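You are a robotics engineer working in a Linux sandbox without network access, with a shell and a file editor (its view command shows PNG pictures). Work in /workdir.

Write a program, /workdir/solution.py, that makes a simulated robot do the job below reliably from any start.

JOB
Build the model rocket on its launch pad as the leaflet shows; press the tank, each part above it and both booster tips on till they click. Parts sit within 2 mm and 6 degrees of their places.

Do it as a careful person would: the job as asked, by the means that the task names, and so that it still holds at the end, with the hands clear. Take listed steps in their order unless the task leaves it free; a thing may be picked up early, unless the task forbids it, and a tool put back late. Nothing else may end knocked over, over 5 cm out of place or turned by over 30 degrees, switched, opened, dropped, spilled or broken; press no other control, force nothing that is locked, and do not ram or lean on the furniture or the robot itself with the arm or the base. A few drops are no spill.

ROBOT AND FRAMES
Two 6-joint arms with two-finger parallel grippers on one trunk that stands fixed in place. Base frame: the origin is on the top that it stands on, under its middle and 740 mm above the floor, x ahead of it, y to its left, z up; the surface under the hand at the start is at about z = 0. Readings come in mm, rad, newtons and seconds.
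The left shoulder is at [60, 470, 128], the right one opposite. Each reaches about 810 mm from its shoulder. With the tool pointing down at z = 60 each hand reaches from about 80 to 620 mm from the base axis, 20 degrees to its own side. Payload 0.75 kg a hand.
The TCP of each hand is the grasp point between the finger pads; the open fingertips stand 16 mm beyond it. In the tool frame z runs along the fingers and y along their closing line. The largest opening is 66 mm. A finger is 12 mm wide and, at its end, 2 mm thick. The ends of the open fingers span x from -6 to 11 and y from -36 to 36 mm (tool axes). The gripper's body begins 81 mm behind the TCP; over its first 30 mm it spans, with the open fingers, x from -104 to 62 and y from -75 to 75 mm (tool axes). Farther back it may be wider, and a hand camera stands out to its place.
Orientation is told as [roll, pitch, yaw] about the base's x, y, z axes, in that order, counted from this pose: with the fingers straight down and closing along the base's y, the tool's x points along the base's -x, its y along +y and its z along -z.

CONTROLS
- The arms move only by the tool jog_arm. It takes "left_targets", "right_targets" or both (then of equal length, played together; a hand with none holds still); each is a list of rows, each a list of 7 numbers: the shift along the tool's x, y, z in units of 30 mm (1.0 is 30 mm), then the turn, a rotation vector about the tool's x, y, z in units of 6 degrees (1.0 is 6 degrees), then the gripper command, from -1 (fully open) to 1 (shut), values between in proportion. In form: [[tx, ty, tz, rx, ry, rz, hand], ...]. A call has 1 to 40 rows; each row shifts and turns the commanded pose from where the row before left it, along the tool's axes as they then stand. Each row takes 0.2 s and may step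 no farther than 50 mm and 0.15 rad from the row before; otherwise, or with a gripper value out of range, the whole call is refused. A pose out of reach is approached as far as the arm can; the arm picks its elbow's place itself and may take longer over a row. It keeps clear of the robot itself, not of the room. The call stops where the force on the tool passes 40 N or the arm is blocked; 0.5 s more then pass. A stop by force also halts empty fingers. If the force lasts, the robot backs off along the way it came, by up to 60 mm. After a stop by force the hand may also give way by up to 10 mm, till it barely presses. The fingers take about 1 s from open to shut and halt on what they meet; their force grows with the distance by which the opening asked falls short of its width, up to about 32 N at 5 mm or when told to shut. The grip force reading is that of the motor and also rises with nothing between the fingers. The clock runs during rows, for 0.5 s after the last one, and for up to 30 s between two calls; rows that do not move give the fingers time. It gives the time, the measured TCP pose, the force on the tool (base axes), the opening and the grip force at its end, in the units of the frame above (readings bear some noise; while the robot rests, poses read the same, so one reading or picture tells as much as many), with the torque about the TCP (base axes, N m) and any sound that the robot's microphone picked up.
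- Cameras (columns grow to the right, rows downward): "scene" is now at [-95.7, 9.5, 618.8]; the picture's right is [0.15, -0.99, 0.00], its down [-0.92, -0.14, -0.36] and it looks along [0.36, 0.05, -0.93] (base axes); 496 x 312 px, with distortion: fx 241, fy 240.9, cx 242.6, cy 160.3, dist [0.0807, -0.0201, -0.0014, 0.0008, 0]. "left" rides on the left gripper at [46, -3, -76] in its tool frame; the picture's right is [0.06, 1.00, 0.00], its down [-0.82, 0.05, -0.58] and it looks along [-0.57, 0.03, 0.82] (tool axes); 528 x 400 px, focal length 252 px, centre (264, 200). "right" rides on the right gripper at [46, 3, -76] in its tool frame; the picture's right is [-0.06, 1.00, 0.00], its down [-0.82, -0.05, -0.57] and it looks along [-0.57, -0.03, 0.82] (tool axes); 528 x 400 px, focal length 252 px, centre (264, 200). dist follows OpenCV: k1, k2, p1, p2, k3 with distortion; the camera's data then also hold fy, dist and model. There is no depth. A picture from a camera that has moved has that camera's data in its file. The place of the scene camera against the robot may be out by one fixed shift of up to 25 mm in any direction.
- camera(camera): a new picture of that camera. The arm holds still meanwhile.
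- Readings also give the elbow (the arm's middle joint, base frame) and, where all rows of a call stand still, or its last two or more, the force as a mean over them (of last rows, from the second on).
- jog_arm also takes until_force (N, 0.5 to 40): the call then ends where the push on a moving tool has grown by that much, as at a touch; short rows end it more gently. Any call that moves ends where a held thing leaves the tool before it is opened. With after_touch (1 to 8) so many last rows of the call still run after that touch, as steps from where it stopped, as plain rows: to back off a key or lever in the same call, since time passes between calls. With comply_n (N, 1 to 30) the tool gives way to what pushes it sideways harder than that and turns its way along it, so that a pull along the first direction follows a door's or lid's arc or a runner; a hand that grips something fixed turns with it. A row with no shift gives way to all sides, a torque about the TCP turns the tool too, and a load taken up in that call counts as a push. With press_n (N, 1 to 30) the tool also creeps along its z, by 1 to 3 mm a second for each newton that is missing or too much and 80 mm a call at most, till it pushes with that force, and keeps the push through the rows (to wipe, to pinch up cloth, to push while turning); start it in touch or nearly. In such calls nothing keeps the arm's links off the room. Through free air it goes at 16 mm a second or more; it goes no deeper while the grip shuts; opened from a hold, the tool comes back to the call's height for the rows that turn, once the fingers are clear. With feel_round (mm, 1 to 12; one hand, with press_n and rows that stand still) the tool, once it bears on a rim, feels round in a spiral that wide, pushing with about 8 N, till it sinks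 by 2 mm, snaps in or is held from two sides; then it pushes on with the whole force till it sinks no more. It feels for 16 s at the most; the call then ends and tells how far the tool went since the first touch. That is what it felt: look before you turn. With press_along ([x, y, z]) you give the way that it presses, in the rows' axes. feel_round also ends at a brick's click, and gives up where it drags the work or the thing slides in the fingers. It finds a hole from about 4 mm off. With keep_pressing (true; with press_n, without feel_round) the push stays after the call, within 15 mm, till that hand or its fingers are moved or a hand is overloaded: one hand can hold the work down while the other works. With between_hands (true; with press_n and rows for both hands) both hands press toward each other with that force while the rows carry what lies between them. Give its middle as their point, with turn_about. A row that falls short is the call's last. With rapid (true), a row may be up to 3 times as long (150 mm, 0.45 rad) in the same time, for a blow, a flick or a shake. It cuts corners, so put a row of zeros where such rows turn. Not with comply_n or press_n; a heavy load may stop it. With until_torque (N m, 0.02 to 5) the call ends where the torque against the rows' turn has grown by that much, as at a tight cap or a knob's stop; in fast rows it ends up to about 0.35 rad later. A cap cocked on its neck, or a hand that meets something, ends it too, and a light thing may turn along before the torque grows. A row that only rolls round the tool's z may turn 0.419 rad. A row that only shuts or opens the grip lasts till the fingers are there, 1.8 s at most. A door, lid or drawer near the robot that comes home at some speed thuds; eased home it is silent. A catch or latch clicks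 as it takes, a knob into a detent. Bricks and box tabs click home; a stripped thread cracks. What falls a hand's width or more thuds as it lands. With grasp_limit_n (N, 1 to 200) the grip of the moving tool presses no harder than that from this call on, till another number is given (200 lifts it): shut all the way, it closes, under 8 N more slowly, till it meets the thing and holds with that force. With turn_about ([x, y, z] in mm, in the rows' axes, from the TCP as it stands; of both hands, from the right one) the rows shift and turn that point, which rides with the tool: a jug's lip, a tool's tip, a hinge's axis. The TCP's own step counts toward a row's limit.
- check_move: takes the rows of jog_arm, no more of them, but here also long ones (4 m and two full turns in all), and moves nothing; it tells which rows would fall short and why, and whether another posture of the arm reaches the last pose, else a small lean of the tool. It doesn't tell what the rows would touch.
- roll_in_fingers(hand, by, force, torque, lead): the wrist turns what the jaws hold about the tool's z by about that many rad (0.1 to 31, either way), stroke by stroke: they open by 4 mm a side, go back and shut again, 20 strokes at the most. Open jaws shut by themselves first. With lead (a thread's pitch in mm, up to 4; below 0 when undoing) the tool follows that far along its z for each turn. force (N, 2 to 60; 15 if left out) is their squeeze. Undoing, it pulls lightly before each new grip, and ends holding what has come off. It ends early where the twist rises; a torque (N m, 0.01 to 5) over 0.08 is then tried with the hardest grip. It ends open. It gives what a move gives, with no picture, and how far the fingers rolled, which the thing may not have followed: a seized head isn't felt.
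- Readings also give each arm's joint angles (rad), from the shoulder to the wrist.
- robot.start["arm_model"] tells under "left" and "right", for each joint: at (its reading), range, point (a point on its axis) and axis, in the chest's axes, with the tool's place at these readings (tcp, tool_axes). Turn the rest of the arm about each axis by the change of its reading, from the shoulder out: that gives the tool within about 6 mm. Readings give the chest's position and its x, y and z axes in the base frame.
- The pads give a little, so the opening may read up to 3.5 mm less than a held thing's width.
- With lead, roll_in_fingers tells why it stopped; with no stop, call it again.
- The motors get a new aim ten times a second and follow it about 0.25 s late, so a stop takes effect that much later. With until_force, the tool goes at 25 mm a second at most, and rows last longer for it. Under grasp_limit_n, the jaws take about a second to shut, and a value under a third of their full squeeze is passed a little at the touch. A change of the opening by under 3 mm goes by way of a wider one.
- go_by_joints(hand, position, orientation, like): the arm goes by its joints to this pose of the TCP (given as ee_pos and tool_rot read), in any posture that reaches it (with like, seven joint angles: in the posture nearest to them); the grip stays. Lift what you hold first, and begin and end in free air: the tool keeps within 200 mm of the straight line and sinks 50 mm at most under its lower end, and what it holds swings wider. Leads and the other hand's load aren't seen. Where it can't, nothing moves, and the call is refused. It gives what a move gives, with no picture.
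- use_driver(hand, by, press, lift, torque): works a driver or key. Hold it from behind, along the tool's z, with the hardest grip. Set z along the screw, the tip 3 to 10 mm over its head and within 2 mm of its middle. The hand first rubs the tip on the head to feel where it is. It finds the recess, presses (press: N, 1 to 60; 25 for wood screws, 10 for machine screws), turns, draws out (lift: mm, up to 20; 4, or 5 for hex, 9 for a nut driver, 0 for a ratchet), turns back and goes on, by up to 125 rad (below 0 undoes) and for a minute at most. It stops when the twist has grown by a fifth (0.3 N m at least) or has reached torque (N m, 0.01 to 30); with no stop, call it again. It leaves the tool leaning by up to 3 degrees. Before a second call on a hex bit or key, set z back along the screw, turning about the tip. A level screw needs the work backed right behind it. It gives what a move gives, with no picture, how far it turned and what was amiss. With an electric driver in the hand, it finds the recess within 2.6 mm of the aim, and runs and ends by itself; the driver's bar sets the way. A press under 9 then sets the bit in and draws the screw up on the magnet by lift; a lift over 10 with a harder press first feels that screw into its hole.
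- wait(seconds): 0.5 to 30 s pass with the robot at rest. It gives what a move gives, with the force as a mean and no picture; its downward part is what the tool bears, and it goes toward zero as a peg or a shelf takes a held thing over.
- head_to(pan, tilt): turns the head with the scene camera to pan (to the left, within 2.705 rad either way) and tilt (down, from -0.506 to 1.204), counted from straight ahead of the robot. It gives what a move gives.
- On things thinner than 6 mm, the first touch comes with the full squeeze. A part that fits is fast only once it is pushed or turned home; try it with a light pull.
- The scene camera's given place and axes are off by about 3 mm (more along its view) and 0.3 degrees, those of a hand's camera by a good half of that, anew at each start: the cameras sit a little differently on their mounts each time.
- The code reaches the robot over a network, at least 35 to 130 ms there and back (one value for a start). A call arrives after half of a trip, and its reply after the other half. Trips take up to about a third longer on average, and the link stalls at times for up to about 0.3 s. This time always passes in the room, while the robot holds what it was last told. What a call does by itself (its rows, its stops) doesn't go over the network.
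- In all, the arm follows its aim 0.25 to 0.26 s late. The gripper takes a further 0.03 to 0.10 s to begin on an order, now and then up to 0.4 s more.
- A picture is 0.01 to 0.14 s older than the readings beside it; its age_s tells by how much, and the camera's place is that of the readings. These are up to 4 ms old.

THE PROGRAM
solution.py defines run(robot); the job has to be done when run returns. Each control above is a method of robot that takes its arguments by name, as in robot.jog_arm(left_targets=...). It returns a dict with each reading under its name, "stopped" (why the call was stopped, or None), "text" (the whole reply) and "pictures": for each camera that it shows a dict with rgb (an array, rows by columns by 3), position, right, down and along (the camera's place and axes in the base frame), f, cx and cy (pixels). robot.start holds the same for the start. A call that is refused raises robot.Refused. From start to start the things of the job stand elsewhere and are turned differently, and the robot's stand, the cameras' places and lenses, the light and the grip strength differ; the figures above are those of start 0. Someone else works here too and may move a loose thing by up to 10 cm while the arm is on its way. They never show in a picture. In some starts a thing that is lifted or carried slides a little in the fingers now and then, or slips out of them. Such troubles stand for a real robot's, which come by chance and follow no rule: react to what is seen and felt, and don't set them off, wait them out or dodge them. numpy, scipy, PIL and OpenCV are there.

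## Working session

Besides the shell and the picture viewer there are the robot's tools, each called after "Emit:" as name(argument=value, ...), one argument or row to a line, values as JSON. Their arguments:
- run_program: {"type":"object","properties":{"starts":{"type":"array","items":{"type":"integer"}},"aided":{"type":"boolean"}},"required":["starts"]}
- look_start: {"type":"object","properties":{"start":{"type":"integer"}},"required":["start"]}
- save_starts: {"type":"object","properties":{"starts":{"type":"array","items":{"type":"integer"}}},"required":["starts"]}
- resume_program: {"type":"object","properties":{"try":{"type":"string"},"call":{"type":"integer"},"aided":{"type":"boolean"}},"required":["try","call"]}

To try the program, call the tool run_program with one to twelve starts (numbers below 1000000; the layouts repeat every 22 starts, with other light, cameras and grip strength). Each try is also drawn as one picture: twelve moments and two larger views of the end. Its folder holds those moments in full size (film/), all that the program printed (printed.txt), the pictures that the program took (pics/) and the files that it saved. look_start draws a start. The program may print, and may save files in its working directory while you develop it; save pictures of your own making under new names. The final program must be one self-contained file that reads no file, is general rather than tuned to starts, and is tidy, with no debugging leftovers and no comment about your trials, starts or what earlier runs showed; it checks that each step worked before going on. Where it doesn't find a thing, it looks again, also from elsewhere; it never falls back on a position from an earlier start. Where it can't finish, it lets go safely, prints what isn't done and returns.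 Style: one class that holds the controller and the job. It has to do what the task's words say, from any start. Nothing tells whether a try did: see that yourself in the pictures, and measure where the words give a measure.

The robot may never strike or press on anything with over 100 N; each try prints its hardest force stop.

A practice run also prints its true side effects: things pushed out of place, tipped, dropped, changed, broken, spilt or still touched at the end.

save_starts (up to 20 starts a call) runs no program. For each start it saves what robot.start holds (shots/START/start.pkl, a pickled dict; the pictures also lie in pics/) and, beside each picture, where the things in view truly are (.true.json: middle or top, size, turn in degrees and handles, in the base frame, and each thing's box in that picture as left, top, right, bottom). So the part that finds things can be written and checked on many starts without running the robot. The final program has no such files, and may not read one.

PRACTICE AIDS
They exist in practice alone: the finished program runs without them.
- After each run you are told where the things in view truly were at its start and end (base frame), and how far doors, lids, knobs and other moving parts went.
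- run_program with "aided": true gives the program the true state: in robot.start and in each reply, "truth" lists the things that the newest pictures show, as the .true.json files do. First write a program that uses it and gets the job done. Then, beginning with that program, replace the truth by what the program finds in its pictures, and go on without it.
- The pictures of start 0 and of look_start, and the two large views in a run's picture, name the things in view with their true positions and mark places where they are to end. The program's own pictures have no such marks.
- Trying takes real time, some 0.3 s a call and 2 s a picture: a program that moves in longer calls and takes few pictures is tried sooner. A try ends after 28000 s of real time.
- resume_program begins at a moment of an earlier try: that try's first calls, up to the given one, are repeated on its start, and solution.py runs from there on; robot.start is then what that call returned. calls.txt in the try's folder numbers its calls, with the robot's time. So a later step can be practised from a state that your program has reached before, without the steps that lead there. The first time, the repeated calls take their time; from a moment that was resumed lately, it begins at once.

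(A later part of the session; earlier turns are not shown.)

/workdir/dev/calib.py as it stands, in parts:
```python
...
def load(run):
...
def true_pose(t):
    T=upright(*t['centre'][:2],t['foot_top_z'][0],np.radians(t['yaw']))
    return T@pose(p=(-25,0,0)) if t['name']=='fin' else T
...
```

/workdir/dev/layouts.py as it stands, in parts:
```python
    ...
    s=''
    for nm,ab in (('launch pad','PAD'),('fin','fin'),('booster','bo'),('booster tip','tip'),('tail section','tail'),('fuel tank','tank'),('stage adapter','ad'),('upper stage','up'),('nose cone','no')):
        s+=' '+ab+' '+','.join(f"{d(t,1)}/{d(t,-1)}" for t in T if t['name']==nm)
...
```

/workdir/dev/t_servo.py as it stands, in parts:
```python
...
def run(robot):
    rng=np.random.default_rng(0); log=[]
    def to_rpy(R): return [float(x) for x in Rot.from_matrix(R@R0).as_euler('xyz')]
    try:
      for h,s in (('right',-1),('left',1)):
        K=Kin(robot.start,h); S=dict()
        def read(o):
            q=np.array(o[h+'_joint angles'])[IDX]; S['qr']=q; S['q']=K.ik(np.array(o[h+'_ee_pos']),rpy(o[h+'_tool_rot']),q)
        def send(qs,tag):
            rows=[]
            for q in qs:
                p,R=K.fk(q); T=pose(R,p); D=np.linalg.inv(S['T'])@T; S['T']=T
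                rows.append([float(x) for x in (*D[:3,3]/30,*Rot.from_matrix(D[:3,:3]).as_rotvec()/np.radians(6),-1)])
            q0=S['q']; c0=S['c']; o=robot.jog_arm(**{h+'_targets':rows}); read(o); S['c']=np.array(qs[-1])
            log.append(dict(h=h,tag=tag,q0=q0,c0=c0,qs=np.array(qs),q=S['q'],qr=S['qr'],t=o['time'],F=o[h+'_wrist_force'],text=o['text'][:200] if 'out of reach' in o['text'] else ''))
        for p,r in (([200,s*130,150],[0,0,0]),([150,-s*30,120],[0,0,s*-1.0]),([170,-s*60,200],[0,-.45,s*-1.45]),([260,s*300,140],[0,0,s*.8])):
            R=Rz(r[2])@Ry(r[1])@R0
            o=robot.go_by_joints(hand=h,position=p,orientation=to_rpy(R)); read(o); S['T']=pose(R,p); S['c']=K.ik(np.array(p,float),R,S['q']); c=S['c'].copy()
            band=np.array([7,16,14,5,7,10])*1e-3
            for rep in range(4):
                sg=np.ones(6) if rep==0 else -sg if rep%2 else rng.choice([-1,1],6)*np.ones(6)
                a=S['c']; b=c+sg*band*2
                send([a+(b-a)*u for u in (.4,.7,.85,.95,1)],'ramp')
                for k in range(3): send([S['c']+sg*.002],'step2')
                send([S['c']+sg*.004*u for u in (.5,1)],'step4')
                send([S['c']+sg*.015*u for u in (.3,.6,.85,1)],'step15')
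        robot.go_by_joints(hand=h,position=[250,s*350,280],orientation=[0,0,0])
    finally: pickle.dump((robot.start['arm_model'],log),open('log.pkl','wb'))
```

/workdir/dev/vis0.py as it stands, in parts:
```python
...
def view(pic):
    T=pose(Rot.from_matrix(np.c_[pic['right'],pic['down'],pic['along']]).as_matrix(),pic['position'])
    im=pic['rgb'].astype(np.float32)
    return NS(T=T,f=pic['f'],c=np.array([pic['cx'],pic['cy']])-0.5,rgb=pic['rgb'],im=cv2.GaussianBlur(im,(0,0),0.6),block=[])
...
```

View /workdir/pics/scenes.png

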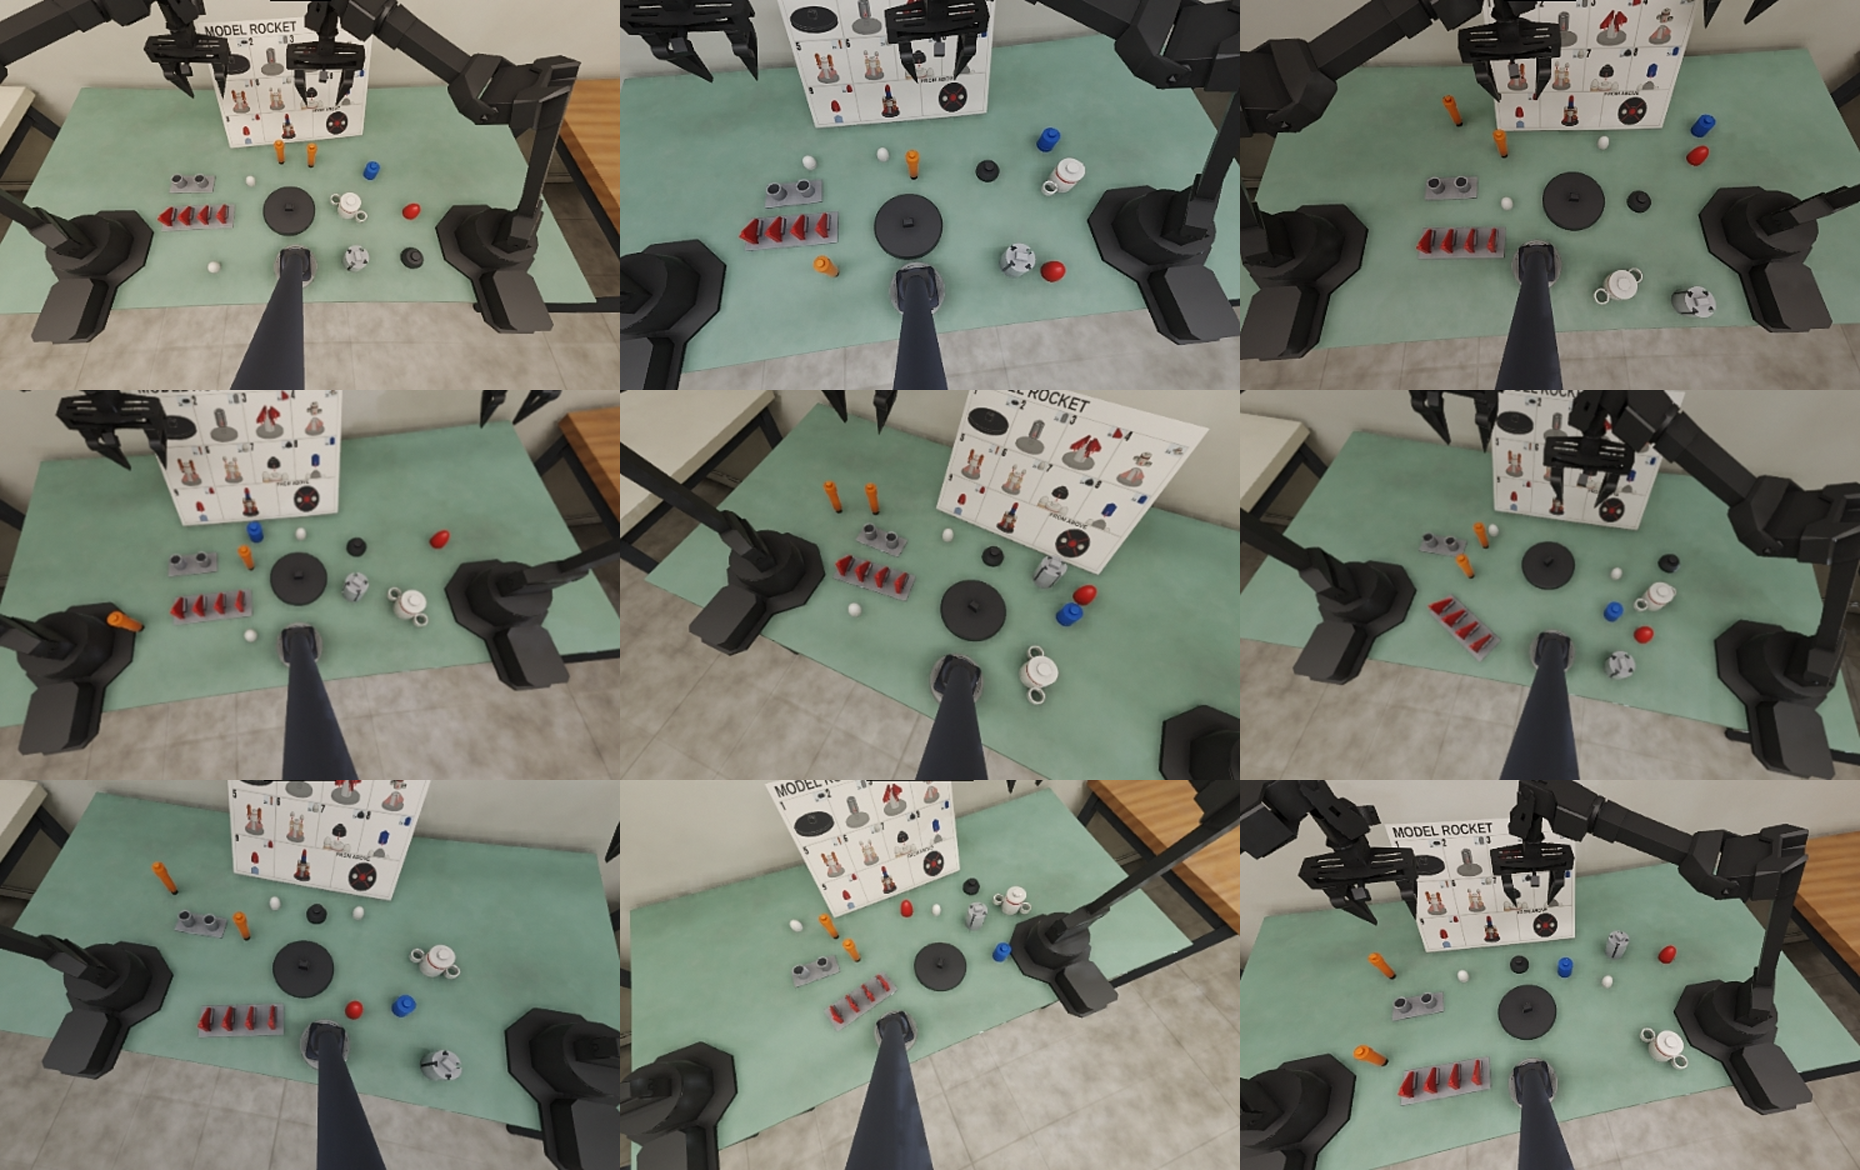

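```bash
mkdir -p /workdir/src; cd /workdir; cat > src/a_geometry.py <<'E'
"""Builds the model rocket on its launch pad with two arms and their cameras.

Colour templates find the parts roughly, and edge fits of their models locate them exactly. One
Kalman filter holds the places of all things together with the errors of both arms, so every
picture also calibrates the arm that took it. Lengths are in mm and angles in rad.
"""
from types import SimpleNamespace as Record

import cv2
import numpy as np
from scipy.spatial import ConvexHull
from scipy.spatial.transform import Rotation

# ---------------------------------------------------------------------------------- geometry

DEG = np.pi / 180
UP = np.array([0.0, 0.0, 1.0])
TOOL_DOWN = np.diag([-1.0, 1.0, -1.0])


def rot(vector):
    return cv2.Rodrigues(np.asarray(vector, float))[0]


def rotvec(matrix):
    return Rotation.from_matrix(matrix).as_rotvec()


def pose(rotation=np.eye(3), position=(0, 0, 0)):
    result = np.eye(4)
    result[:3, :3], result[:3, 3] = rotation, position
    return result


def shift(vector):
    return pose(position=vector)


def upright(x=0.0, y=0.0, z=0.0, yaw=0.0):
    return pose(rot(UP * yaw), (x, y, z))


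def inverse(frame):
    return pose(frame[:3, :3].T, -frame[:3, :3].T @ frame[:3, 3])


def apply(frame, points):
    return np.asarray(points, float) @ frame[:3, :3].T + frame[:3, 3]


def nudge(frame, twist, pivot=None):
    """Shifts a frame by twist[:3] and turns it by twist[3:] about a pivot (its own origin)."""
    pivot = frame[:3, 3] if pivot is None else pivot
    turn = rot(twist[3:])
    return pose(turn, pivot + twist[:3] - turn @ pivot) @ frame


def twist_between(start, end):
    return np.r_[end[:3, 3] - start[:3, 3], rotvec(end[:3, :3] @ start[:3, :3].T)]


def carried_to(offset):
    """Matrix that tells a small twist about a point that lies `offset` farther on."""
    result = np.eye(6)
    result[:3, 3:] = np.cross(np.eye(3), offset).T
    return result


def wrap(angle):
    return (angle + np.pi) % (2 * np.pi) - np.pi


def length(vector):
    return float(np.linalg.norm(vector))


E
cat > src/b_shapes.py <<'E'
# ------------------------------------------------------------------------------------ shapes
# A shape has edge samples (points, tangents), samples of round walls whose outline depends on
# the view, solids that hide edges (cones, hulls), and coloured convex patches.

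SAMPLE_SPACING = 2.5


def new_shape():
    return Record(points=[], tangents=[], walls=[], cones=[], hulls=[], patches=[])


def planes(points):
    return np.unique(ConvexHull(points).equations.round(5), axis=0)


def rectangle(a, b, z):
    return [(a, b, z), (-a, b, z), (-a, -b, z), (a, -b, z)]


def circle(radius, z, count, x=0.0, y=0.0):
    angles = (np.arange(count) + 0.5) * 2 * np.pi / count
    return np.c_[x + radius * np.cos(angles), y + radius * np.sin(angles), np.full(count, z)]


def add_edges(shape, corners, closed=False):
    corners = np.array(corners, float)
    for start, end in zip(corners, np.roll(corners, -1, 0) if closed else corners[1:]):
        count = int(np.ceil(length(end - start) / SAMPLE_SPACING))
        shape.points += list(np.linspace(start, end, count + 2)[1:-1])
        shape.tangents += [end - start] * count


def add_circles(shape, circles, x=0.0):
    for radius, z in circles:
        points = circle(radius, z, int(np.clip(2 * np.pi * radius / SAMPLE_SPACING, 20, 100)), x)
        shape.points += list(points)
        shape.tangents += list(np.cross(UP, points - (x, 0, z)))


def add_lathe(shape, profile, colour=None, x=0.0, bore=0.0, smooth=False):
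    """Adds a solid of revolution from (radius, height) pairs; its corners show unless smooth."""
    for (r0, z0), (r1, z1) in zip(profile, profile[1:]):
        if z1 > z0:
            shape.cones.append((x, 0, r0, z0, r1, z1, bore))
            slope = (r1 - r0) / (z1 - z0)
            heights = np.linspace(z0, z1, int((z1 - z0) / SAMPLE_SPACING) + 2)[1:-1]
            shape.walls += [(x, 0, r0 + slope * (z - z0), z, slope) for z in heights]
    add_circles(shape, profile[:1] if smooth else profile, x)
    if colour:
        shape.patches.append((colour, np.vstack([circle(r, z, 16, x) for r, z in profile])))


def add_block(shape, corners, colour=None):
    shape.hulls.append(planes(corners))
    if colour:
        shape.patches.append((colour, np.array(corners, float)))


def add_peg(shape, colour, radius, foot, shoulder, top):
    add_lathe(shape, [(radius, foot), (radius, shoulder), (radius - 1.35, top)], colour)


def add_key(shape, colour, foot, shoulder, top):
    levels = [rectangle(11, 7.1, foot), rectangle(11, 7.1, shoulder), rectangle(9.05, 5.15, top)]
    add_block(shape, sum(levels, []), colour)
    for level in levels:
        add_edges(shape, level, closed=True)
    for upright_edge in zip(levels[0], levels[1]):
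        add_edges(shape, upright_edge)


def finished(shape):
    for field, width in (("points", 3), ("tangents", 3), ("walls", 5), ("cones", 7)):
        setattr(shape, field, np.array(getattr(shape, field), float).reshape(-1, width))
    shape.tangents /= np.linalg.norm(shape.tangents, axis=1, keepdims=True)
    shape.corners = np.vstack([points for _, points in shape.patches])
    shape.solids = [planes(points) for _, points in shape.patches]
    shape.middle = (shape.corners.min(0) + shape.corners.max(0)) / 2
    shape.radius = np.linalg.norm(shape.corners - shape.middle, axis=1).max()
    shape.height = shape.corners[:, 2].max()
    return shape


def joined(members):
    """One shape from (shape, upright frame) pairs."""
    whole = new_shape()
    for shape, frame in members:
        turn, offset = frame[:3, :3], frame[:3, 3]
        whole.points += list(apply(frame, shape.points))
        whole.tangents += list(shape.tangents @ turn.T)
        for field, heights in (("walls", [3]), ("cones", [3, 5])):
            rows = getattr(shape, field).copy()
            rows[:, :2] = rows[:, :2] @ turn[:2, :2].T + offset[:2]
            rows[:, heights] += offset[2]
            getattr(whole, field).extend(rows)
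        whole.hulls += [hull @ inverse(frame) for hull in shape.hulls]
        whole.patches += [(colour, apply(frame, points)) for colour, points in shape.patches]
    return finished(whole)


def pad_shape():
    shape = new_shape()
    add_lathe(shape, [(72, 0), (72, 10.3), (68.3, 15)], "black")
    add_key(shape, "black", 15, 32.4, 35)
    return finished(shape)


def tail_shape():
    shape = new_shape()
    add_lathe(shape, [(26, 0), (26, 60)], "grey", smooth=True)
    rim = [point for point in circle(26, 60, 64) if abs(point[0] * point[1]) < 328]
    shape.points += rim
    shape.tangents += list(np.cross(UP, rim))
    add_key(shape, "grey", 60, 69.5, 71.8)
    half = [(25.85, 2.82), (21.95, 2.82), (21.95, 5.35), (16.55, 5.35)]
    slot = [(x, y, 60) for x, y in half] + [(x, -y, 60) for x, y in half[::-1]]
    mouth = [slot[0], (25.85, 2.82, 6), (25.85, -2.82, 6), slot[-1]]
    for quarter in range(4):
        for outline in (slot, mouth):
            add_edges(shape, apply(upright(yaw=(45 + 90 * quarter) * DEG), outline))
    return finished(shape)


def tank_shape():
    shape = new_shape()
    add_lathe(shape, [(26, 0), (26, 58)], "white")
    add_circles(shape, [(26, 43.5), (26, 50.2)])
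    add_peg(shape, "white", 11.2, 58, 65.7, 67)
    for x in (41.2, -41.2):
        add_lathe(shape, [(14, 6.5), (14, 21)], "white", x, bore=11.9)
        add_circles(shape, [(11.9, 6.5), (12.3, 21)], x)
    return finished(shape)


def stage_shape(colour, profile, peg_radius):
    shape = new_shape()
    add_lathe(shape, profile, colour)
    top = profile[-1][1]
    add_peg(shape, colour, peg_radius, top, top + 7.8, top + 9)
    return finished(shape)


def cone_shape(colour, radius, skirt, height):
    shape = new_shape()
    rise = np.linspace(0, 1, 7)
    dome = zip(radius * np.sqrt(1 - 0.99 * rise ** 2), skirt + rise * (height - skirt))
    add_lathe(shape, [(radius, 0), *dome], colour, smooth=True)
    return finished(shape)


def booster_shape():
    shape = new_shape()
    add_lathe(shape, [(8, 0), (6, 10)], "black")
    add_lathe(shape, [(8.5, 10), (11, 14), (11, 72)], "orange")
    add_lathe(shape, [(13.5, 72), (13.5, 90)], "orange")
    add_peg(shape, "orange", 7, 90, 94.8, 96)
    return finished(shape)


def fin_shape():
    """The origin lies under the back of the bar, and x runs along the blade."""
    shape = new_shape()
    bar = [[(inset, 5 - inset, z), (inset, inset - 5, z), (4.6 - inset, inset - 5, z),
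            (4.6 - inset, 5 - inset, z)] for inset, z in ((0, 54), (0, 2), (1.3, 0))]
    add_block(shape, sum(bar, []), "red")
    for level in bar:
        add_edges(shape, [level[3], *level[:3]])
    for upright_edge in zip(bar[0], bar[1]):
        add_edges(shape, upright_edge)
    faces = [[(4.6, 2 * y, 54), (4.6, y, 54), (11.1, y, 54), (49.9, y, 17.8), (49.9, y, 2), (4.6, y, 2)]
             for y in (2.5, -2.5)]
    soles = [[(48.6, y, 0), (4.6, y, 0)] for y in (1.2, -1.2)]
    add_block(shape, faces[0][1:] + faces[1][1:] + soles[0] + soles[1], "red")
    for outline in faces + soles + list(zip(faces[0][2:4], faces[1][2:4])):
        add_edges(shape, outline)
    return finished(shape)


def rack_shape():
    shape = new_shape()
    add_block(shape, rectangle(35, 92, 0) + rectangle(35, 92, 5), "grey")
    add_edges(shape, rectangle(35, 92, 5), closed=True)
    return finished(shape)


def stand_shape():
    shape = new_shape()
    add_block(shape, rectangle(60, 28, 0) + rectangle(60, 28, 5), "grey")
    for x in (25, -25):
        add_lathe(shape, [(15, 5), (15, 35)], "grey", x)
    return finished(shape)


def leaflet_shape():
    """The origin lies under the middle of the front edge, and x runs to the back."""
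    shape = new_shape()
    add_block(shape, [(x, y, z) for x, z in ((0, 0), (96.5, 265), (193, 0)) for y in (210, -210)], "white")
    return finished(shape)


def finger_corners(opening, side):
    """Corners of a finger's end, its middle and its root, in the tool frame."""
    return [np.array([(x, side * (opening / 2 + y), z) for x in xs for y in ys], float)
            for xs, ys, z in (((0.5, 10.5), (0, 2.5), 14), ((-21, 21), (5.8, 24), -40), ((-25, 30), (6, 35), -75))]


def fingers_shape(opening):
    shape = new_shape()
    for side in (1, -1):
        end, middle, root = finger_corners(opening, side)
        add_block(shape, np.vstack([end, middle]), "black")
        add_block(shape, np.vstack([middle, root]), "black")
    return finished(shape)


SHAPES = {
    "pad": pad_shape(),
    "tail": tail_shape(),
    "fin": fin_shape(),
    "tank": tank_shape(),
    "booster": booster_shape(),
    "tip": cone_shape("white", 13.5, 7, 30),
    "adapter": stage_shape("black", [(26, 0), (26, 10), (19, 22)], 11.1),
    "upper stage": stage_shape("blue", [(19, 0), (19, 40)], 9),
    "nose": cone_shape("red", 19, 10.5, 48),
    "rack": rack_shape(),
    "stand": stand_shape(),
    "leaflet": leaflet_shape(),
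}


E
cat > src/c_vision.py <<'E'
# ------------------------------------------------------------------------------------ vision

def camera_frame(picture):
    axes = np.c_[picture["right"], picture["down"], picture["along"]]
    return pose(Rotation.from_matrix(axes).as_matrix(), picture["position"])


def make_view(picture, frame):
    """A picture with its camera's frame; `blockers` lists what hides things as (shape, frame, margin)."""
    return Record(image=cv2.GaussianBlur(picture["rgb"].astype(np.float32), (0, 0), 0.6), frame=frame,
                  focal=np.array([picture["f"], picture.get("fy", picture["f"])]),
                  centre=np.array([picture["cx"], picture["cy"]]) - 0.5,
                  distortion=picture.get("dist"), blockers=[], colours=None)


def project(view, points):
    """Pixels of points in the base frame; what lies behind the camera falls far outside."""
    local = (points - view.frame[:3, 3]) @ view.frame[:3, :3]
    flat = np.where(local[..., 2:] > 10, local[..., :2] / np.maximum(local[..., 2:], 10), 9.0)
    if view.distortion is not None:
        k1, k2, p1, p2, k3 = view.distortion
        x, y = flat[..., :1], flat[..., 1:]
        square = np.minimum(x * x + y * y, 3.0)
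        flat = (flat * (1 + square * (k1 + square * (k2 + square * k3)) + 2 * (p1 * y + p2 * x))
                + square * np.array([p2, p1]))
    return flat * view.focal + view.centre


def in_picture(view, pixels, margin=3):
    height, width = view.image.shape[:2]
    return ((pixels > margin) & (pixels < np.array([width, height]) - 1 - margin)).all(-1)


def hidden_by(shape, points, eye, margin=-0.25):
    """Which of the points the shape, grown by a margin, hides from the eye (all in its frame)."""
    rays = eye - points
    hidden = np.zeros(len(points), bool)
    if len(shape.cones):
        cx, cy, r0, z0, r1, z1, bore = shape.cones.T[:, None, :]
        x, y, z = points[:, :1] - cx, points[:, 1:2] - cy, points[:, 2:]
        dx, dy, dz = rays[:, :1], rays[:, 1:2], rays[:, 2:] + 1e-9
        ends = (z0 - max(margin, -0.05) - z) / dz, (z1 + max(margin, -0.05) - z) / dz
        first, last = np.maximum(np.minimum(*ends), 0), np.minimum(np.maximum(*ends), 1)

        def radius(t):
            return np.hypot(x + t * dx, y + t * dy)

        run, slope = dx * dx + dy * dy + 1e-9, (r1 - r0) / (z1 - z0)
        nearest, gain = -(x * dx + y * dy) / run, slope * dz
        deepest = nearest + gain * radius(nearest) / np.sqrt(run * np.maximum(run - gain ** 2, 1e-9))
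        deepest = np.clip(deepest, first, last)
        inside = radius(deepest) < r0 + slope * (z + deepest * dz - z0) + margin
        off_bore = np.maximum(radius(first), radius(last)) > bore - margin * (bore > 0)
        hidden |= ((last > first) & inside & off_bore).any(1)
    for hull in shape.hulls:
        approach = rays @ hull[:, :3].T + 1e-12
        t = (margin - points @ hull[:, :3].T - hull[:, 3]) / approach
        hidden |= np.where(approach < 0, t, 0).max(1).clip(0) < np.where(approach > 0, t, 1).min(1).clip(None, 1)
    return hidden


def unblocked(view, points):
    """Which of the points (base frame) lie in the picture with no blocker in front of them."""
    free = in_picture(view, project(view, points))
    for shape, frame, margin in view.blockers:
        back = inverse(frame)
        free[free] = ~hidden_by(shape, apply(back, points[free]), apply(back, view.frame[:3, 3]), margin)
    return free


def visible_edges(view, shape, frame):
    """The edge and outline samples that the view shows, and their tangents, in the shape's frame."""
    eye = apply(inverse(frame), view.frame[:3, 3])
    centres, (radii, heights, slopes) = shape.walls[:, :2], shape.walls[:, 2:].T
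    toward = eye[:2] - centres
    cosine = (radii + slopes * (eye[2] - heights)) / (np.hypot(*toward.T) + 1e-9)
    points, tangents, seen = [shape.points], [shape.tangents], np.abs(cosine) < 0.98
    for side in (1, -1):
        angles = np.arctan2(toward[:, 1], toward[:, 0]) + side * np.arccos(cosine.clip(-1, 1))
        outward = np.c_[np.cos(angles), np.sin(angles)]
        points.append(np.c_[centres + outward * radii[:, None], heights][seen])
        tangents.append(np.c_[outward * slopes[:, None], np.ones(len(slopes))][seen])
    points, tangents = np.vstack(points), np.vstack(tangents)
    shown = unblocked(view, apply(frame, points))
    shown[shown] = ~hidden_by(shape, points[shown], eye)
    return points[shown], tangents[shown]


def edges_across(view, pixels, normals, reach):
    """Offsets and weights of the strongest picture edges along each normal."""
    steps = np.arange(-reach - 1, reach + 1.01, 0.5)
    profile = 0
    for aside in (-1, 0, 1):
        grid = (pixels + aside * normals[:, ::-1] * (-1, 1))[:, None] + steps[:, None] * normals[:, None]
        profile = profile + cv2.remap(view.image, grid.astype(np.float32), None, cv2.INTER_CUBIC,
                                      borderMode=cv2.BORDER_REPLICATE) / 3
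    contrast = np.linalg.norm(profile[:, 2:] - profile[:, :-2], axis=2)
    before, here, after = contrast[:, :-2], contrast[:, 1:-1], contrast[:, 2:]
    strongest = cv2.dilate(contrast, np.ones((1, 11), np.uint8))[:, 1:-1] + 1e-6
    weights = ((here > before) & (here >= after)) * here ** 2 / (here ** 2 + 36) * (here / strongest) ** 2
    offsets = steps[2:-2] + 0.25 * (before - after) / np.minimum(before - 2 * here + after, -1e-6)
    best = np.argsort(-weights, 1)[:, :5]
    return np.take_along_axis(offsets, best, 1), np.take_along_axis(weights, best, 1)


def fit_edges(view, shape, start, expected, covariance, blurs=(4, 2, 1, 0.5)):
    """Moves a shape from `start` till its edges lie on those of the picture.

    `expected` and `covariance` are the prior. The result has the frame, the share of edges that
    matched (score), and the picture's own information matrix and pull about the frame's origin.
    """
    frame, prior = start, np.linalg.inv(covariance)
    for blur in blurs:
        points, tangents = visible_edges(view, shape, frame)
        if len(points) < 12:
            return Record(frame=frame, score=0.0, matched=0.0, shown=len(points))
        placed = apply(frame, points)
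        pixels = project(view, placed)
        along = project(view, placed + 0.01 * tangents @ frame[:3, :3].T) - pixels
        normals = along[:, ::-1] * (1, -1) / (np.linalg.norm(along, axis=1, keepdims=True) + 1e-12)
        offsets, strengths = edges_across(view, pixels, normals, np.ceil(2.5 * blur + 1))
        local = apply(inverse(view.frame), placed)
        slopes = np.c_[normals, -(normals * local[:, :2]).sum(1) / local[:, 2]] * view.focal[0] / local[:, 2:]
        slopes = slopes @ view.frame[:3, :3].T
        jacobian = np.c_[slopes, np.cross(placed - frame[:3, 3], slopes)]
        for _ in range(5):
            gaps = offsets - ((project(view, apply(frame, points)) - pixels) * normals).sum(1)[:, None]
            shares = strengths * np.exp(-0.5 * (gaps / blur) ** 2)
            total = shares.sum(1)
            weights = total / (total + 0.1)
            weighted = jacobian.T * weights / (2 * blur) ** 2
            information, pull = weighted @ jacobian, weighted @ ((shares * gaps).sum(1) / (total + 1e-9))
            step = np.linalg.solve(information + prior, pull + prior @ twist_between(frame, expected))
            frame = nudge(frame, step)
    return Record(frame=frame, score=weights.mean(), matched=weights.sum(), shown=len(points),
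                  information=information, pull=pull - information @ step)


E
cat > dev/util.py <<'E'
import sys,pickle,json,glob,time
exec(''.join(open(f).read() for f in sorted(glob.glob('/workdir/src/[a-d]_*.py'))))
np.set_printoptions(suppress=True,linewidth=200,precision=2)
KIND={'launch pad':'pad','tail section':'tail','fin':'fin','fuel tank':'tank','booster':'booster','booster tip':'tip','stage adapter':'adapter','upper stage':'upper stage','nose cone':'nose','fin rack':'rack','booster stand':'stand','leaflet':'leaflet'}
def true_frame(t):
    T=upright(*t['centre'][:2],t['foot_top_z'][0],t['yaw']*DEG); k=KIND[t['name']]
    return T@shift((-25,0,0)) if k=='fin' else T@upright(yaw=90*DEG)@shift((-96.5,0,0)) if k=='leaflet' else T@upright(yaw=90*DEG) if k=='rack' else T
def shot(n):
    s=pickle.load(open(f'/workdir/shots/{n}/start.pkl','rb')); out={}
    for f in sorted(glob.glob(f'/workdir/shots/{n}/pics/*.true.json')):
        for t in json.load(open(f))['things']: out[(t['name'],tuple(t['centre']))]=t
    return s,[(KIND[t['name']],true_frame(t)) for t in out.values()]
def draw(v,items,z=4,pad=15,box=None,flip=True):
    U=[project(v,apply(T,visible_edges(v,s,T)[0])) for s,T in items]; A=np.vstack(U)
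    if box is None: box=(*np.maximum(A.min(0)-pad,0).astype(int),*(A.max(0)+pad).astype(int)) if len(A) else (0,0,528,400)
    im=cv2.resize(v.image[box[1]:box[3],box[0]:box[2],::-1].clip(0,255).astype(np.uint8),None,fx=z,fy=z,interpolation=cv2.INTER_CUBIC)
    for k,us in enumerate(U):
        for u in us: cv2.circle(im,tuple(np.round(((u-box[:2]+.5)*z-.5)*8).astype(int)),7,[(255,0,255),(255,255,0),(0,255,255)][k%3],-1,cv2.LINE_AA,3)
    return np.ascontiguousarray(im[::-1,::-1]) if flip else im
def tile(ims,out,cols=4,size=450,labels=None):
    t=[]; H=max(int(size*i.shape[0]/max(i.shape[:2]))+1 for i in ims)
    for k,im in enumerate(ims):
        f=size/max(im.shape[:2]); im=cv2.resize(im,None,fx=f,fy=f,interpolation=cv2.INTER_AREA)[:H,:size]
        b=np.zeros((H,size,3),np.uint8); b[:im.shape[0],:im.shape[1]]=im
        if labels: cv2.putText(b,str(labels[k]),(3,16),0,0.5,(0,0,0),3,cv2.LINE_AA); cv2.putText(b,str(labels[k]),(3,16),0,0.5,(0,255,255),1,cv2.LINE_AA)
        t.append(b)
    while len(t)%cols: t.append(0*t[0])
    cv2.imwrite(out,np.vstack([np.hstack(t[j:j+cols]) for j in range(0,len(t),cols)]))
E
cat > dev/colstats.py <<'E'
exec(open('/workdir/dev/util.py').read())
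s,T=shot(0); print({k:(v if k!='rgb' else 0) for k,v in s['pictures']['scene'].items()})
from collections import defaultdict
S=defaultdict(list)
for n in range(20):
    s,T=shot(n); p=s['pictures']['scene']; v=make_view(p,camera_frame(p))
    # shift of the scene camera from the boxes
    tr=json.load(open(f'shots/{n}/pics/000_scene.true.json'))['things']
    from scipy.optimize import least_squares
    F=v.frame.copy()
    def res(x):
        v.frame=shift(x)@F; o=[]
        for t in tr:
            if KIND[t['name']] in('tip','adapter','upper stage','nose','pad','tail'):
                u=project(v,apply(true_frame(t),SHAPES[KIND[t['name']]].corners)); o+=list((u.min(0)+u.max(0))/2+.5-(np.array(t['box'][:2])+t['box'][2:])/2)
        return o
    x=least_squares(res,np.zeros(3),loss='soft_l1').x; res(x)
    g=np.stack(np.meshgrid(np.arange(0,400,5.),np.arange(-350,350,5.),[0.]),-1).reshape(-1,3); u=project(v,g); u=u[in_picture(v,u)].round().astype(int)
    px=v.image[u[:,1],u[:,0]]; tab=np.median(px,0); S['table'].append(px/tab)
    print(n,'shift',x.round(0),'table',tab.round(0),(tab/tab[1]).round(2),end=' | ')
    for k,f in T:
        m=np.zeros(v.image.shape[:2],np.uint8)
        for c,pts in SHAPES[k].patches[-2:-1] if k=='booster' else SHAPES[k].patches[:1]: cv2.fillConvexPoly(m,cv2.convexHull((project(v,apply(f,pts))*16).astype(np.int32)),1,shift=4)
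        m=cv2.erode(m,np.ones((3,3),np.uint8)); 
        if m.sum(): 
            S[k].append(v.image[m>0]/tab)
            if k in('tank','tail'): print(k,np.median(v.image[m>0]/tab,0),end=' ')
    print()
for k,a in S.items():
    a=np.log(np.vstack(a)+.02); f=np.c_[a.mean(1),a[:,0]-a[:,1],a[:,2]-a[:,1]]
    print('%-12s'%k,*[np.percentile(f[:,j],[5,25,50,75,95]) for j in range(3)])
E
python dev/colstats.py
```

```text
{'position': array([-95.7,   9.5, 618.8]), 'right': array([ 0.15, -0.99,  0.  ]), 'down': array([-0.92, -0.14, -0.36]), 'along': array([ 0.36,  0.05, -0.93]), 'f': 241.0, 'cx': 242.6, 'cy': 160.3, 'fy': 240.9, 'dist': array([ 0.08, -0.02, -0.  ,  0.  ,  0.  ]), 'model': 'radial', 'age_s': 0.091, 'rgb': 0}
0 shift [ 8. -8. -7.] table [119. 136. 111.] [0.88 1.   0.82] | tail [1.17 1.   1.14] tank [1.73 1.45 1.65] 
1 shift [-11. -16. -11.] table [142. 155. 133.] [0.92 1.   0.86] | tail [1.18 1.05 1.18] tank [1.52 1.34 1.48] 
2 shift [  5. -13. -12.] table [122. 146. 124.] [0.83 1.   0.85] | tail [1.07 0.92 1.05] tank [1.64 1.36 1.53] 
3 shift [ 13.   6. -11.] table [122. 145. 132.] [0.84 1.   0.91] | tail [1.23 1.05 1.18] tank [1.51 1.22 1.33] 
4 shift [  8. -10.  -3.] table [103. 129. 115.] [0.79 1.   0.89] | tail [1.36 1.13 1.28] tank [1.76 1.41 1.55] 
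5 shift [11. -3. -5.] table [142. 162. 136.] [0.88 1.   0.84] | tail [1.21 1.05 1.2 ] tank [1.46 1.23 1.36] 
6 shift [11. -5. -4.] table [107. 122. 104.] [0.88 1.   0.85] | tail [1.23 1.05 1.22] tank [1.71 1.44 1.63] 
7 shift [-12.  -5. -13.] table [147. 159. 129.] [0.93 1.   0.82] | tail [1.04 0.92 1.04] tank [1.47 1.28 1.44] 
8 shift [ -2. -16.  -5.] table [111. 129. 109.] [0.86 1.   0.85] | tail [1.19 1.01 1.17] tank [1.65 1.36 1.52] 
9 shift [-2. 11. -4.] table [118. 137. 117.] [0.86 1.   0.85] | tail [1.19 1.02 1.17] tank [1.7  1.42 1.6 ] 
10 shift [10.  9. -6.] table [101. 124. 112.] [0.82 1.   0.91] | tail [1.19 1.01 1.15] tank [1.51 1.21 1.31] 
11 shift [-18. -13.  -2.] table [116. 137. 117.] [0.85 1.   0.85] | tail [1.1  0.95 1.08] tank [1.72 1.42 1.61] 
12 shift [ 0.  9. -7.] table [123. 146. 119.] [0.84 1.   0.81] | tail [1.21 1.06 1.21] tank [1.65 1.4  1.6 ] 
13 shift [-10.  -9.  -8.] table [107. 125. 107.] [0.86 1.   0.85] | tail [1.29 1.1  1.27] tank [1.64 1.37 1.53] 
14 shift [-15.   6.  -3.] table [102. 118.  98.] [0.86 1.   0.83] | tail [1.27 1.08 1.26] tank [1.71 1.43 1.63] 
15 shift [  6.  16. -12.] table [112. 136. 120.] [0.82 1.   0.89] | tail [1.11 0.95 1.06] tank [1.61 1.3  1.42] 
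16 shift [ 16.  13. -14.] table [122. 133. 115.] [0.91 1.   0.86] | tail [1.07 0.92 1.05] tank [1.49 1.19 1.3 ] 
17 shift [-12.   4.  -7.] table [139. 160. 139.] [0.87 1.   0.87] | tail [1.08 0.95 1.06] tank [1.42 1.18 1.29] 
18 shift [ 5. 10. -6.] table [ 92. 115. 102.] [0.8  1.   0.88] | tail [1.15 0.97 1.1 ] tank [1.78 1.42 1.56] 
19 shift [-15.  11.  -1.] table [126. 147. 128.] [0.86 1.   0.87] | tail [1.   0.87 0.98] tank [1.67 1.39 1.55] 
table        [-0.87 -0.08  0.02  0.07  0.15] [-0.03 -0.02 -0.    0.03  0.22] [-0.03 -0.01  0.    0.03  0.14]
pad          [-1.01 -0.9  -0.84 -0.79 -0.71] [0.11 0.17 0.18 0.19 0.21] [0.06 0.1  0.12 0.13 0.15]
tail         [-0.5  -0.1   0.11  0.24  0.34] [0.08 0.12 0.15 0.16 0.19] [0.06 0.11 0.13 0.14 0.16]
fin          [-1.03 -0.75 -0.57 -0.45 -0.31] [0.72 0.97 1.12 1.27 1.5 ] [-0.03  0.01  0.04  0.07  0.11]
booster      [-0.76 -0.52 -0.38 -0.23 -0.08] [0.48 0.63 0.73 0.83 0.95] [-1.57 -1.16 -0.93 -0.7  -0.39]
tank         [-0.01  0.22  0.39  0.48  0.52] [0.13 0.16 0.18 0.21 0.29] [0.05 0.08 0.1  0.12 0.14]
tip          [0.11 0.27 0.37 0.44 0.51] [0.12 0.15 0.16 0.18 0.21] [0.05 0.08 0.09 0.11 0.13]
adapter      [-1.41 -1.2  -1.09 -0.97 -0.75] [-0.02  0.07  0.13  0.16  0.19] [-0.04  0.04  0.09  0.11  0.15]
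upper stage  [-1.01 -0.79 -0.61 -0.47 -0.35] [-0.75 -0.62 -0.55 -0.48 -0.36] [0.6  0.73 0.8  0.87 0.94]
nose         [-1.13 -0.94 -0.8  -0.61 -0.32] [0.96 1.26 1.49 1.64 1.76] [-0.15 -0.09 -0.06 -0.03  0.04]
leaflet      [-1.54 -0.48  0.32  0.41  0.48] [0.14 0.17 0.18 0.21 0.31] [0.01 0.07 0.08 0.1  0.12]
stand        [-0.97 -0.31 -0.11 -0.02  0.06] [0.11 0.15 0.17 0.18 0.2 ] [0.07 0.11 0.13 0.14 0.15]
rack         [-1.16 -0.66 -0.32 -0.09  0.07] [0.13 0.19 0.28 0.81 1.49] [-0.01  0.07  0.11  0.12  0.14]
```

```bash
cd /workdir; cat > src/d_colour.py <<'E'
def ramp(values, low, high):
    return np.clip((values - low) / (high - low), 0, 1)


def colour_masks(view):
    """How well each pixel has each part colour, judged against the colour of the table."""
    if view.colours is None:
        logs = np.log(view.image + 3)
        green = logs[..., 1] - logs[..., [0, 2]].max(2) - (logs[..., 1] < np.log(45))
        logs = logs - np.median(logs[green > np.percentile(green, 96) - 0.08], 0)
        light, redness, blueness = logs.mean(2), logs[..., 0] - logs[..., 1], logs[..., 2] - logs[..., 1]
        dull = ramp(np.hypot(redness - 0.16, blueness - 0.12), 0.4, 0.25)
        pale = dull * ramp(0.8 * redness + 0.6 * blueness, 0.06, 0.13) * ramp(light, -0.7, -0.45)
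        view.colours = {
            "pale": pale,
            "white": pale * ramp(light, -0.1, 0.25),
            "grey": pale * ramp(light, 0.5, 0.3),
            "black": dull * ramp(light, -0.45, -0.65),
            "red": ramp(redness, 0.4, 0.7) * ramp(blueness, -0.5, -0.25),
            "orange": ramp(redness, 0.25, 0.45) * ramp(blueness, -0.2, -0.5),
            "blue": ramp(blueness - redness, 0.3, 0.8),
        }
    return view.colours


def fill_outline(image, pixels, value):
    outline = cv2.convexHull(np.round(pixels.clip(-2000, 2000) * 16).astype(np.int32))
    cv2.fillConvexPoly(image, outline, value, shift=4)


def without(view, things):
    """The colour masks with the outlines of these (shape, frame) pairs wiped out."""
    keep = np.ones(view.image.shape[:2], np.float32)
    for shape, frame in things:
        for _, corners in shape.patches:
            pixels = project(view, apply(frame, corners))
            if in_picture(view, pixels, -300).all():
                fill_outline(keep, pixels, 0)
    return {colour: mask * keep for colour, mask in colour_masks(view).items()}


def colour_templates(shape, frame, eye, level, half, cell):
    """Per colour, the weights for the shape as the eye sees it against the plane z = level."""
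    labels = np.zeros((2 * half + 1, 2 * half + 1), np.uint8)
    patches = [(colour, apply(frame, corners)) for colour, corners in shape.patches]
    colours = sorted({colour for colour, _ in patches})
    for colour, corners in sorted(patches, key=lambda patch: patch[1][:, 2].max()):
        cast = eye + (corners - eye) * (eye[2] - level) / np.maximum(eye[2] - corners[:, 2:], 20)
        fill_outline(labels, (cast - apply(frame, shape.middle))[:, :2] / cell + half, colours.index(colour) + 1)
    inside = (labels > 0).astype(np.uint8)
    ring = (cv2.dilate(inside, np.ones((7, 7))) - cv2.dilate(inside, np.ones((3, 3)))).astype(np.float32)
    templates = [(colour, (labels == index + 1) / max(inside.sum(), 1)) for index, colour in enumerate(colours)]
    main = max(templates, key=lambda template: template[1].sum())[0]
    return templates + [("pale" if main in ("white", "grey") else main, -ring / max(ring.sum(), 1))]


def colour_search(view, masks, shape, rests, area):
    """Places where the shape, in one of its rests, matches the colours: (score, frame), best first.

    All rests have the same height; `area` is (x from, x to, y from, y to) for the shape's middle.
    """
    eye, level = view.frame[:3, 3], apply(rests[0], shape.middle)[2]
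    cell = max(1.5, shape.radius / 35)
    half = int(1.3 * shape.radius / cell) + 5
    tile = max(int((eye[2] - level) / 6 / cell), 8)
    xs = area[0] + cell * np.arange(-half, (area[1] - area[0]) / cell + half + tile)
    ys = area[2] + cell * np.arange(-half, (area[3] - area[2]) / cell + half + tile)
    pixels = project(view, np.stack(np.meshgrid(xs, ys, [level]), -1)[:, :, 0]).astype(np.float32)
    flat = {colour: cv2.remap(mask.astype(np.float32), pixels, None, cv2.INTER_LINEAR) for colour, mask in masks.items()}
    found = []
    for row in range(0, len(ys) - 2 * half - tile, tile):
        for column in range(0, len(xs) - 2 * half - tile, tile):
            window = np.s_[row:row + tile + 2 * half, column:column + tile + 2 * half]
            core = np.s_[row + half:row + tile + half, column + half:column + tile + half]
            if max(flat[colour][core].max() for colour, _ in shape.patches) < 0.5:
                continue
            centre = np.array([xs[column + half + tile // 2], ys[row + half + tile // 2], level])
            for rest in rests:
                frame = shift(centre - apply(rest, shape.middle)) @ rest
                scores = sum(cv2.matchTemplate(flat[colour][window], weights.astype(np.float32), cv2.TM_CCORR)
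                             for colour, weights in colour_templates(shape, frame, eye, level, half, cell))
                _, score, _, best = cv2.minMaxLoc(scores)
                found.append((score, shift([*(np.array(best) - tile // 2) * cell, 0]) @ frame))
    return sorted(found, key=lambda candidate: -candidate[0])


E
cat > dev/t_scene.py <<'E'
exec(open('/workdir/dev/util.py').read())
LR=joined([(SHAPES['rack'],np.eye(4))]+[(SHAPES['fin'],upright(-24.5,y,5)) for y in(-69,-23,23,69)])
def yaws(a,b,step): return [upright(yaw=y*DEG) for y in np.arange(a,b,step)]
order=[('leaflet',1,yaws(-45,46,4)),('pad',1,yaws(0,1,1)),('tank',1,yaws(0,180,12)),('rack',1,yaws(0,360,8)),('stand',1,yaws(0,180,12)),('tail',1,yaws(0,1,1)),('booster',2,yaws(0,1,1)),('upper stage',1,yaws(0,1,1)),('nose',1,yaws(0,1,1)),('adapter',1,yaws(0,1,1)),('tip',2,yaws(0,1,1))]
for n in range(20):
    s,T=shot(n); p=s['pictures']['scene']; v=make_view(p,camera_frame(p)); known=[]; out=''; off=None; t0=time.time()
    for k,c,rests in order:
        sh=LR if k=='rack' else SHAPES[k]
        for i in range(c):
            C=colour_search(v,without(v,known),sh,rests,(-130,620 if k=='leaflet' else 500,-480,480))
            sc,f=C[0]; m=apply(f,sh.middle); nxt=[a for a,g in C if length(apply(g,sh.middle)-m)>30 and all(length(g[:2,3]-q[:2,3])>40 for kk,q in T if kk==k)]
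            tr=[q for kk,q in T if kk==k] or [shift((24.5,0,0))@np.mean([q for kk,q in T if kk=='fin'],0)]
            q=min(tr,key=lambda q:length(q[:2,3]-f[:2,3])); d=(f[:2,3]-q[:2,3]); dy=rotvec(f[:3,:3]@q[:3,:3].T)[2]/DEG
            if k=='pad': off=d
            known.append((sh,f)); e=length(d-off) if off is not None else length(d)
            out+=f" {k[:4]} {sc:.2f}/{nxt[0] if nxt else 0:.2f} e{e:.0f}"+(f" y{(dy+90)%180-90 if k in('tank','stand') else dy:.0f}" if len(rests)>1 else '')+('!!!' if e>25 else '')
    print(n,'%.1fs'%(time.time()-t0),out)
E
python dev/t_scene.py
```

```text
0 27.4s  leaf 0.43/0.42 e637 y8!!! pad 0.97/0.46 e0 tank 0.65/0.49 e4 y-5 rack 0.81/0.48 e2 y1 stan 0.74/0.61 e3 y6 tail 0.83/0.48 e4 boos 0.81/0.22 e1 boos 0.35/0.05 e7 uppe 0.91/0.12 e3 nose 0.91/0.29 e5 adap 0.93/0.49 e3 tip 0.77/0.40 e4 tip 0.40/0.37 e381!!!
1 26.4s  leaf 0.30/0.30 e705 y-15!!! pad 0.97/0.42 e0 tank 0.62/0.52 e7 y-3 rack 0.78/0.54 e4 y-2 stan 0.73/0.50 e6 y-6 tail 0.81/0.51 e6 boos 0.76/0.05 e2 boos 0.75/0.05 e3 uppe 0.86/0.00 e5 nose 0.88/0.30 e8 adap 0.90/0.48 e6 tip 0.71/0.37 e5 tip 0.69/0.37 e3
2 33.5s  leaf 0.37/0.37 e625 y-15!!! pad 0.98/0.47 e0 tank 0.68/0.44 e5 y-7 rack 0.81/0.55 e5 y-1 stan 0.74/0.53 e7 y6 tail 0.72/0.43 e4 boos 0.78/0.05 e2 boos 0.65/0.05 e7 uppe 0.88/0.10 e2 nose 0.88/0.31 e7 adap 0.90/0.43 e3 tip 0.74/0.36 e6 tip 0.72/0.36 e11
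3 27.5s  leaf 0.37/0.37 e127 y-24!!! pad 0.98/0.44 e0 tank 0.72/0.51 e10 y2 rack 0.80/0.53 e5 y2 stan 0.74/0.63 e4 y6 tail 0.83/0.47 e6 boos 0.78/0.05 e4 boos 0.75/0.05 e3 uppe 0.91/0.00 e9 nose 0.91/0.29 e5 adap 0.93/0.52 e4 tip 0.79/0.59 e4 tip 0.76/0.59 e4
4 24.2s  leaf 0.42/0.37 e52 y-16!!! pad 0.98/0.49 e0 tank 0.60/0.44 e3 y-3 rack 0.79/0.55 e5 y2 stan 0.75/0.43 e2 y6 tail 0.80/0.38 e0 boos 0.79/0.05 e4 boos 0.05/0.05 e344!!! uppe 0.88/0.00 e3 nose 0.87/0.01 e1 adap 0.88/0.44 e1 tip 0.77/0.23 e6 tip 0.23/0.22 e227!!!
5 24.6s  leaf 0.39/0.38 e116 y-13!!! pad 0.98/0.43 e0 tank 0.63/0.51 e5 y3 rack 0.80/0.52 e2 y-2 stan 0.74/0.56 e694 y6!!! tail 0.87/0.45 e2 boos 0.79/0.05 e4 boos 0.66/0.05 e2 uppe 0.90/0.13 e4 nose 0.92/0.27 e3 adap 0.89/0.57 e3 tip 0.77/0.39 e4 tip 0.73/0.39 e4
6 25.5s  leaf 0.48/0.42 e13 y5 pad 0.98/0.53 e0 tank 0.67/0.41 e2 y3 rack 0.77/0.54 e3 y2 stan 0.73/0.48 e3 y-6 tail 0.75/0.23 e4 boos 0.77/0.05 e2 boos 0.48/0.05 e2 uppe 0.90/0.00 e2 nose 0.90/0.00 e2 adap 0.92/0.43 e2 tip 0.84/0.23 e3 tip 0.78/0.23 e2
7 25.3s  leaf 0.28/0.27 e398 y29!!! pad 0.97/0.43 e0 tank 0.69/0.32 e7 y1 rack 0.76/0.48 e9 y2 stan 0.61/0.55 e7 y0 tail 0.87/0.54 e9 boos 0.79/0.32 e10 boos 0.21/0.05 e28!!! uppe 0.17/0.00 e24 nose 0.87/0.00 e9 adap 0.94/0.44 e2 tip 0.81/0.44 e4 tip 0.76/0.44 e7
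8 24.9s  leaf 0.44/0.40 e643 y-10!!! pad 0.96/0.49 e0 tank 0.53/0.48 e3 y6 rack 0.80/0.53 e10 y-3 stan 0.74/0.58 e5 y6 tail 0.87/0.38 e4 boos 0.80/0.37 e4 boos 0.73/0.05 e1 uppe 0.89/0.00 e3 nose 0.90/0.35 e2 adap 0.90/0.51 e2 tip 0.76/0.39 e1 tip 0.69/0.39 e8
9 25.7s  leaf 0.59/0.45 e14 y-4 pad 0.96/0.50 e0 tank 0.59/0.41 e4 y4 rack 0.81/0.56 e4 y0 stan 0.75/0.54 e3 y6 tail 0.91/0.41 e3 boos 0.81/0.05 e7 boos 0.68/0.05 e0 uppe 0.87/0.00 e2 nose 0.90/0.03 e4 adap 0.89/0.46 e3 tip 0.79/0.31 e4 tip 0.78/0.31 e1
10 27.2s  leaf 0.38/0.37 e125 y36!!! pad 0.97/0.51 e0 tank 0.66/0.39 e10 y-2 rack 0.84/0.55 e7 y-2 stan 0.73/0.56 e3 y6 tail 0.79/0.41 e5 boos 0.05/0.05 e479!!! boos 0.05/0.05 e466!!! uppe 0.83/0.00 e8 nose 0.89/0.01 e6 adap 0.43/0.42 e656!!! tip 0.73/0.35 e3 tip 0.72/0.35 e5
11 28.9s  leaf 0.43/0.43 e522 y14!!! pad 0.97/0.60 e0 tank 0.68/0.55 e3 y-3 rack 0.75/0.56 e2 y3 stan 0.70/0.57 e3 y6 tail 0.65/0.55 e4 boos 0.80/0.10 e3 boos 0.79/0.10 e2 uppe 0.92/0.00 e1 nose 0.92/0.30 e0 adap 0.91/0.46 e2 tip 0.80/0.46 e2 tip 0.75/0.46 e2
12 24.1s  leaf 0.42/0.41 e270 y-1!!! pad 0.97/0.46 e0 tank 0.59/0.54 e8 y-5 rack 0.82/0.58 e2 y0 stan 0.75/0.73 e122 y-84!!! tail 0.89/0.61 e5 boos 0.69/0.05 e2 boos 0.36/0.05 e3 uppe 0.88/0.00 e3 nose 0.90/0.31 e5 adap 0.88/0.55 e4 tip 0.76/0.37 e4 tip 0.70/0.37 e3
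13 22.8s  leaf 0.44/0.37 e631 y19!!! pad 0.97/0.44 e0 tank 0.72/0.45 e4 y-5 rack 0.81/0.61 e10 y-0 stan 0.70/0.48 e6 y6 tail 0.87/0.39 e5 boos 0.73/0.30 e4 boos 0.71/0.05 e3 uppe 0.89/0.00 e2 nose 0.87/0.36 e4 adap 0.86/0.48 e3 tip 0.75/0.35 e3 tip 0.54/0.35 e5
14 26.7s  leaf 0.32/0.29 e177 y15!!! pad 0.98/0.45 e0 tank 0.70/0.53 e3 y3 rack 0.79/0.63 e5 y0 stan 0.70/0.56 e6 y-6 tail 0.86/0.44 e1 boos 0.81/0.26 e6 boos 0.78/0.26 e3 uppe 0.89/0.30 e1 nose 0.91/0.32 e1 adap 0.92/0.54 e2 tip 0.74/0.41 e5 tip 0.72/0.41 e3
15 20.6s  leaf 0.50/0.47 e100 y13!!! pad 0.98/0.49 e0 tank 0.61/0.37 e7 y2 rack 0.76/0.52 e9 y-3 stan 0.73/0.54 e6 y6 tail 0.84/0.53 e10 boos 0.81/0.05 e7 boos 0.77/0.05 e2 uppe 0.91/0.00 e7 nose 0.88/0.00 e4 adap 0.47/0.42 e676!!! tip 0.25/0.24 e9 tip 0.24/0.21 e163!!!
16 29.3s  leaf 0.37/0.36 e326 y-13!!! pad 0.96/0.43 e0 tank 0.60/0.47 e12 y2 rack 0.75/0.55 e2 y4 stan 0.71/0.65 e7 y6 tail 0.88/0.42 e6 boos 0.80/0.05 e12 boos 0.77/0.05 e7 uppe 0.88/0.00 e8 nose 0.90/0.30 e4 adap 0.84/0.45 e1 tip 0.78/0.42 e5 tip 0.59/0.42 e10
17 16.4s  leaf 0.46/0.40 e54 y-24!!! pad 0.97/0.40 e0 tank 0.51/0.29 e7 y5 rack 0.84/0.49 e8 y1 stan 0.73/0.60 e2 y6 tail 0.85/0.51 e5 boos 0.72/0.05 e1 boos 0.68/0.05 e0 uppe 0.85/0.00 e6 nose 0.69/0.00 e2 adap 0.90/0.51 e4 tip 0.78/0.57 e4 tip 0.71/0.57 e4
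18 13.5s  leaf 0.46/0.45 e678 y-17!!! pad 0.97/0.48 e0 tank 0.74/0.48 e3 y-1 rack 0.79/0.45 e8 y3 stan 0.62/0.60 e406 y78!!! tail 0.86/0.52 e3 boos 0.80/0.05 e2 boos 0.68/0.05 e2 uppe 0.88/0.00 e4 nose 0.89/0.33 e2 adap 0.92/0.46 e2 tip 0.81/0.37 e3 tip 0.70/0.37 e5
19 19.0s  leaf 0.33/0.32 e673 y7!!! pad 0.97/0.45 e0 tank 0.57/0.50 e4 y4 rack 0.83/0.48 e3 y2 stan 0.74/0.69 e3 y6 tail 0.83/0.51 e3 boos 0.74/0.18 e2 boos 0.72/0.18 e3 uppe 0.87/0.00 e1 nose 0.89/0.31 e4 adap 0.90/0.42 e2 tip 0.77/0.38 e1 tip 0.74/0.38 e2
```

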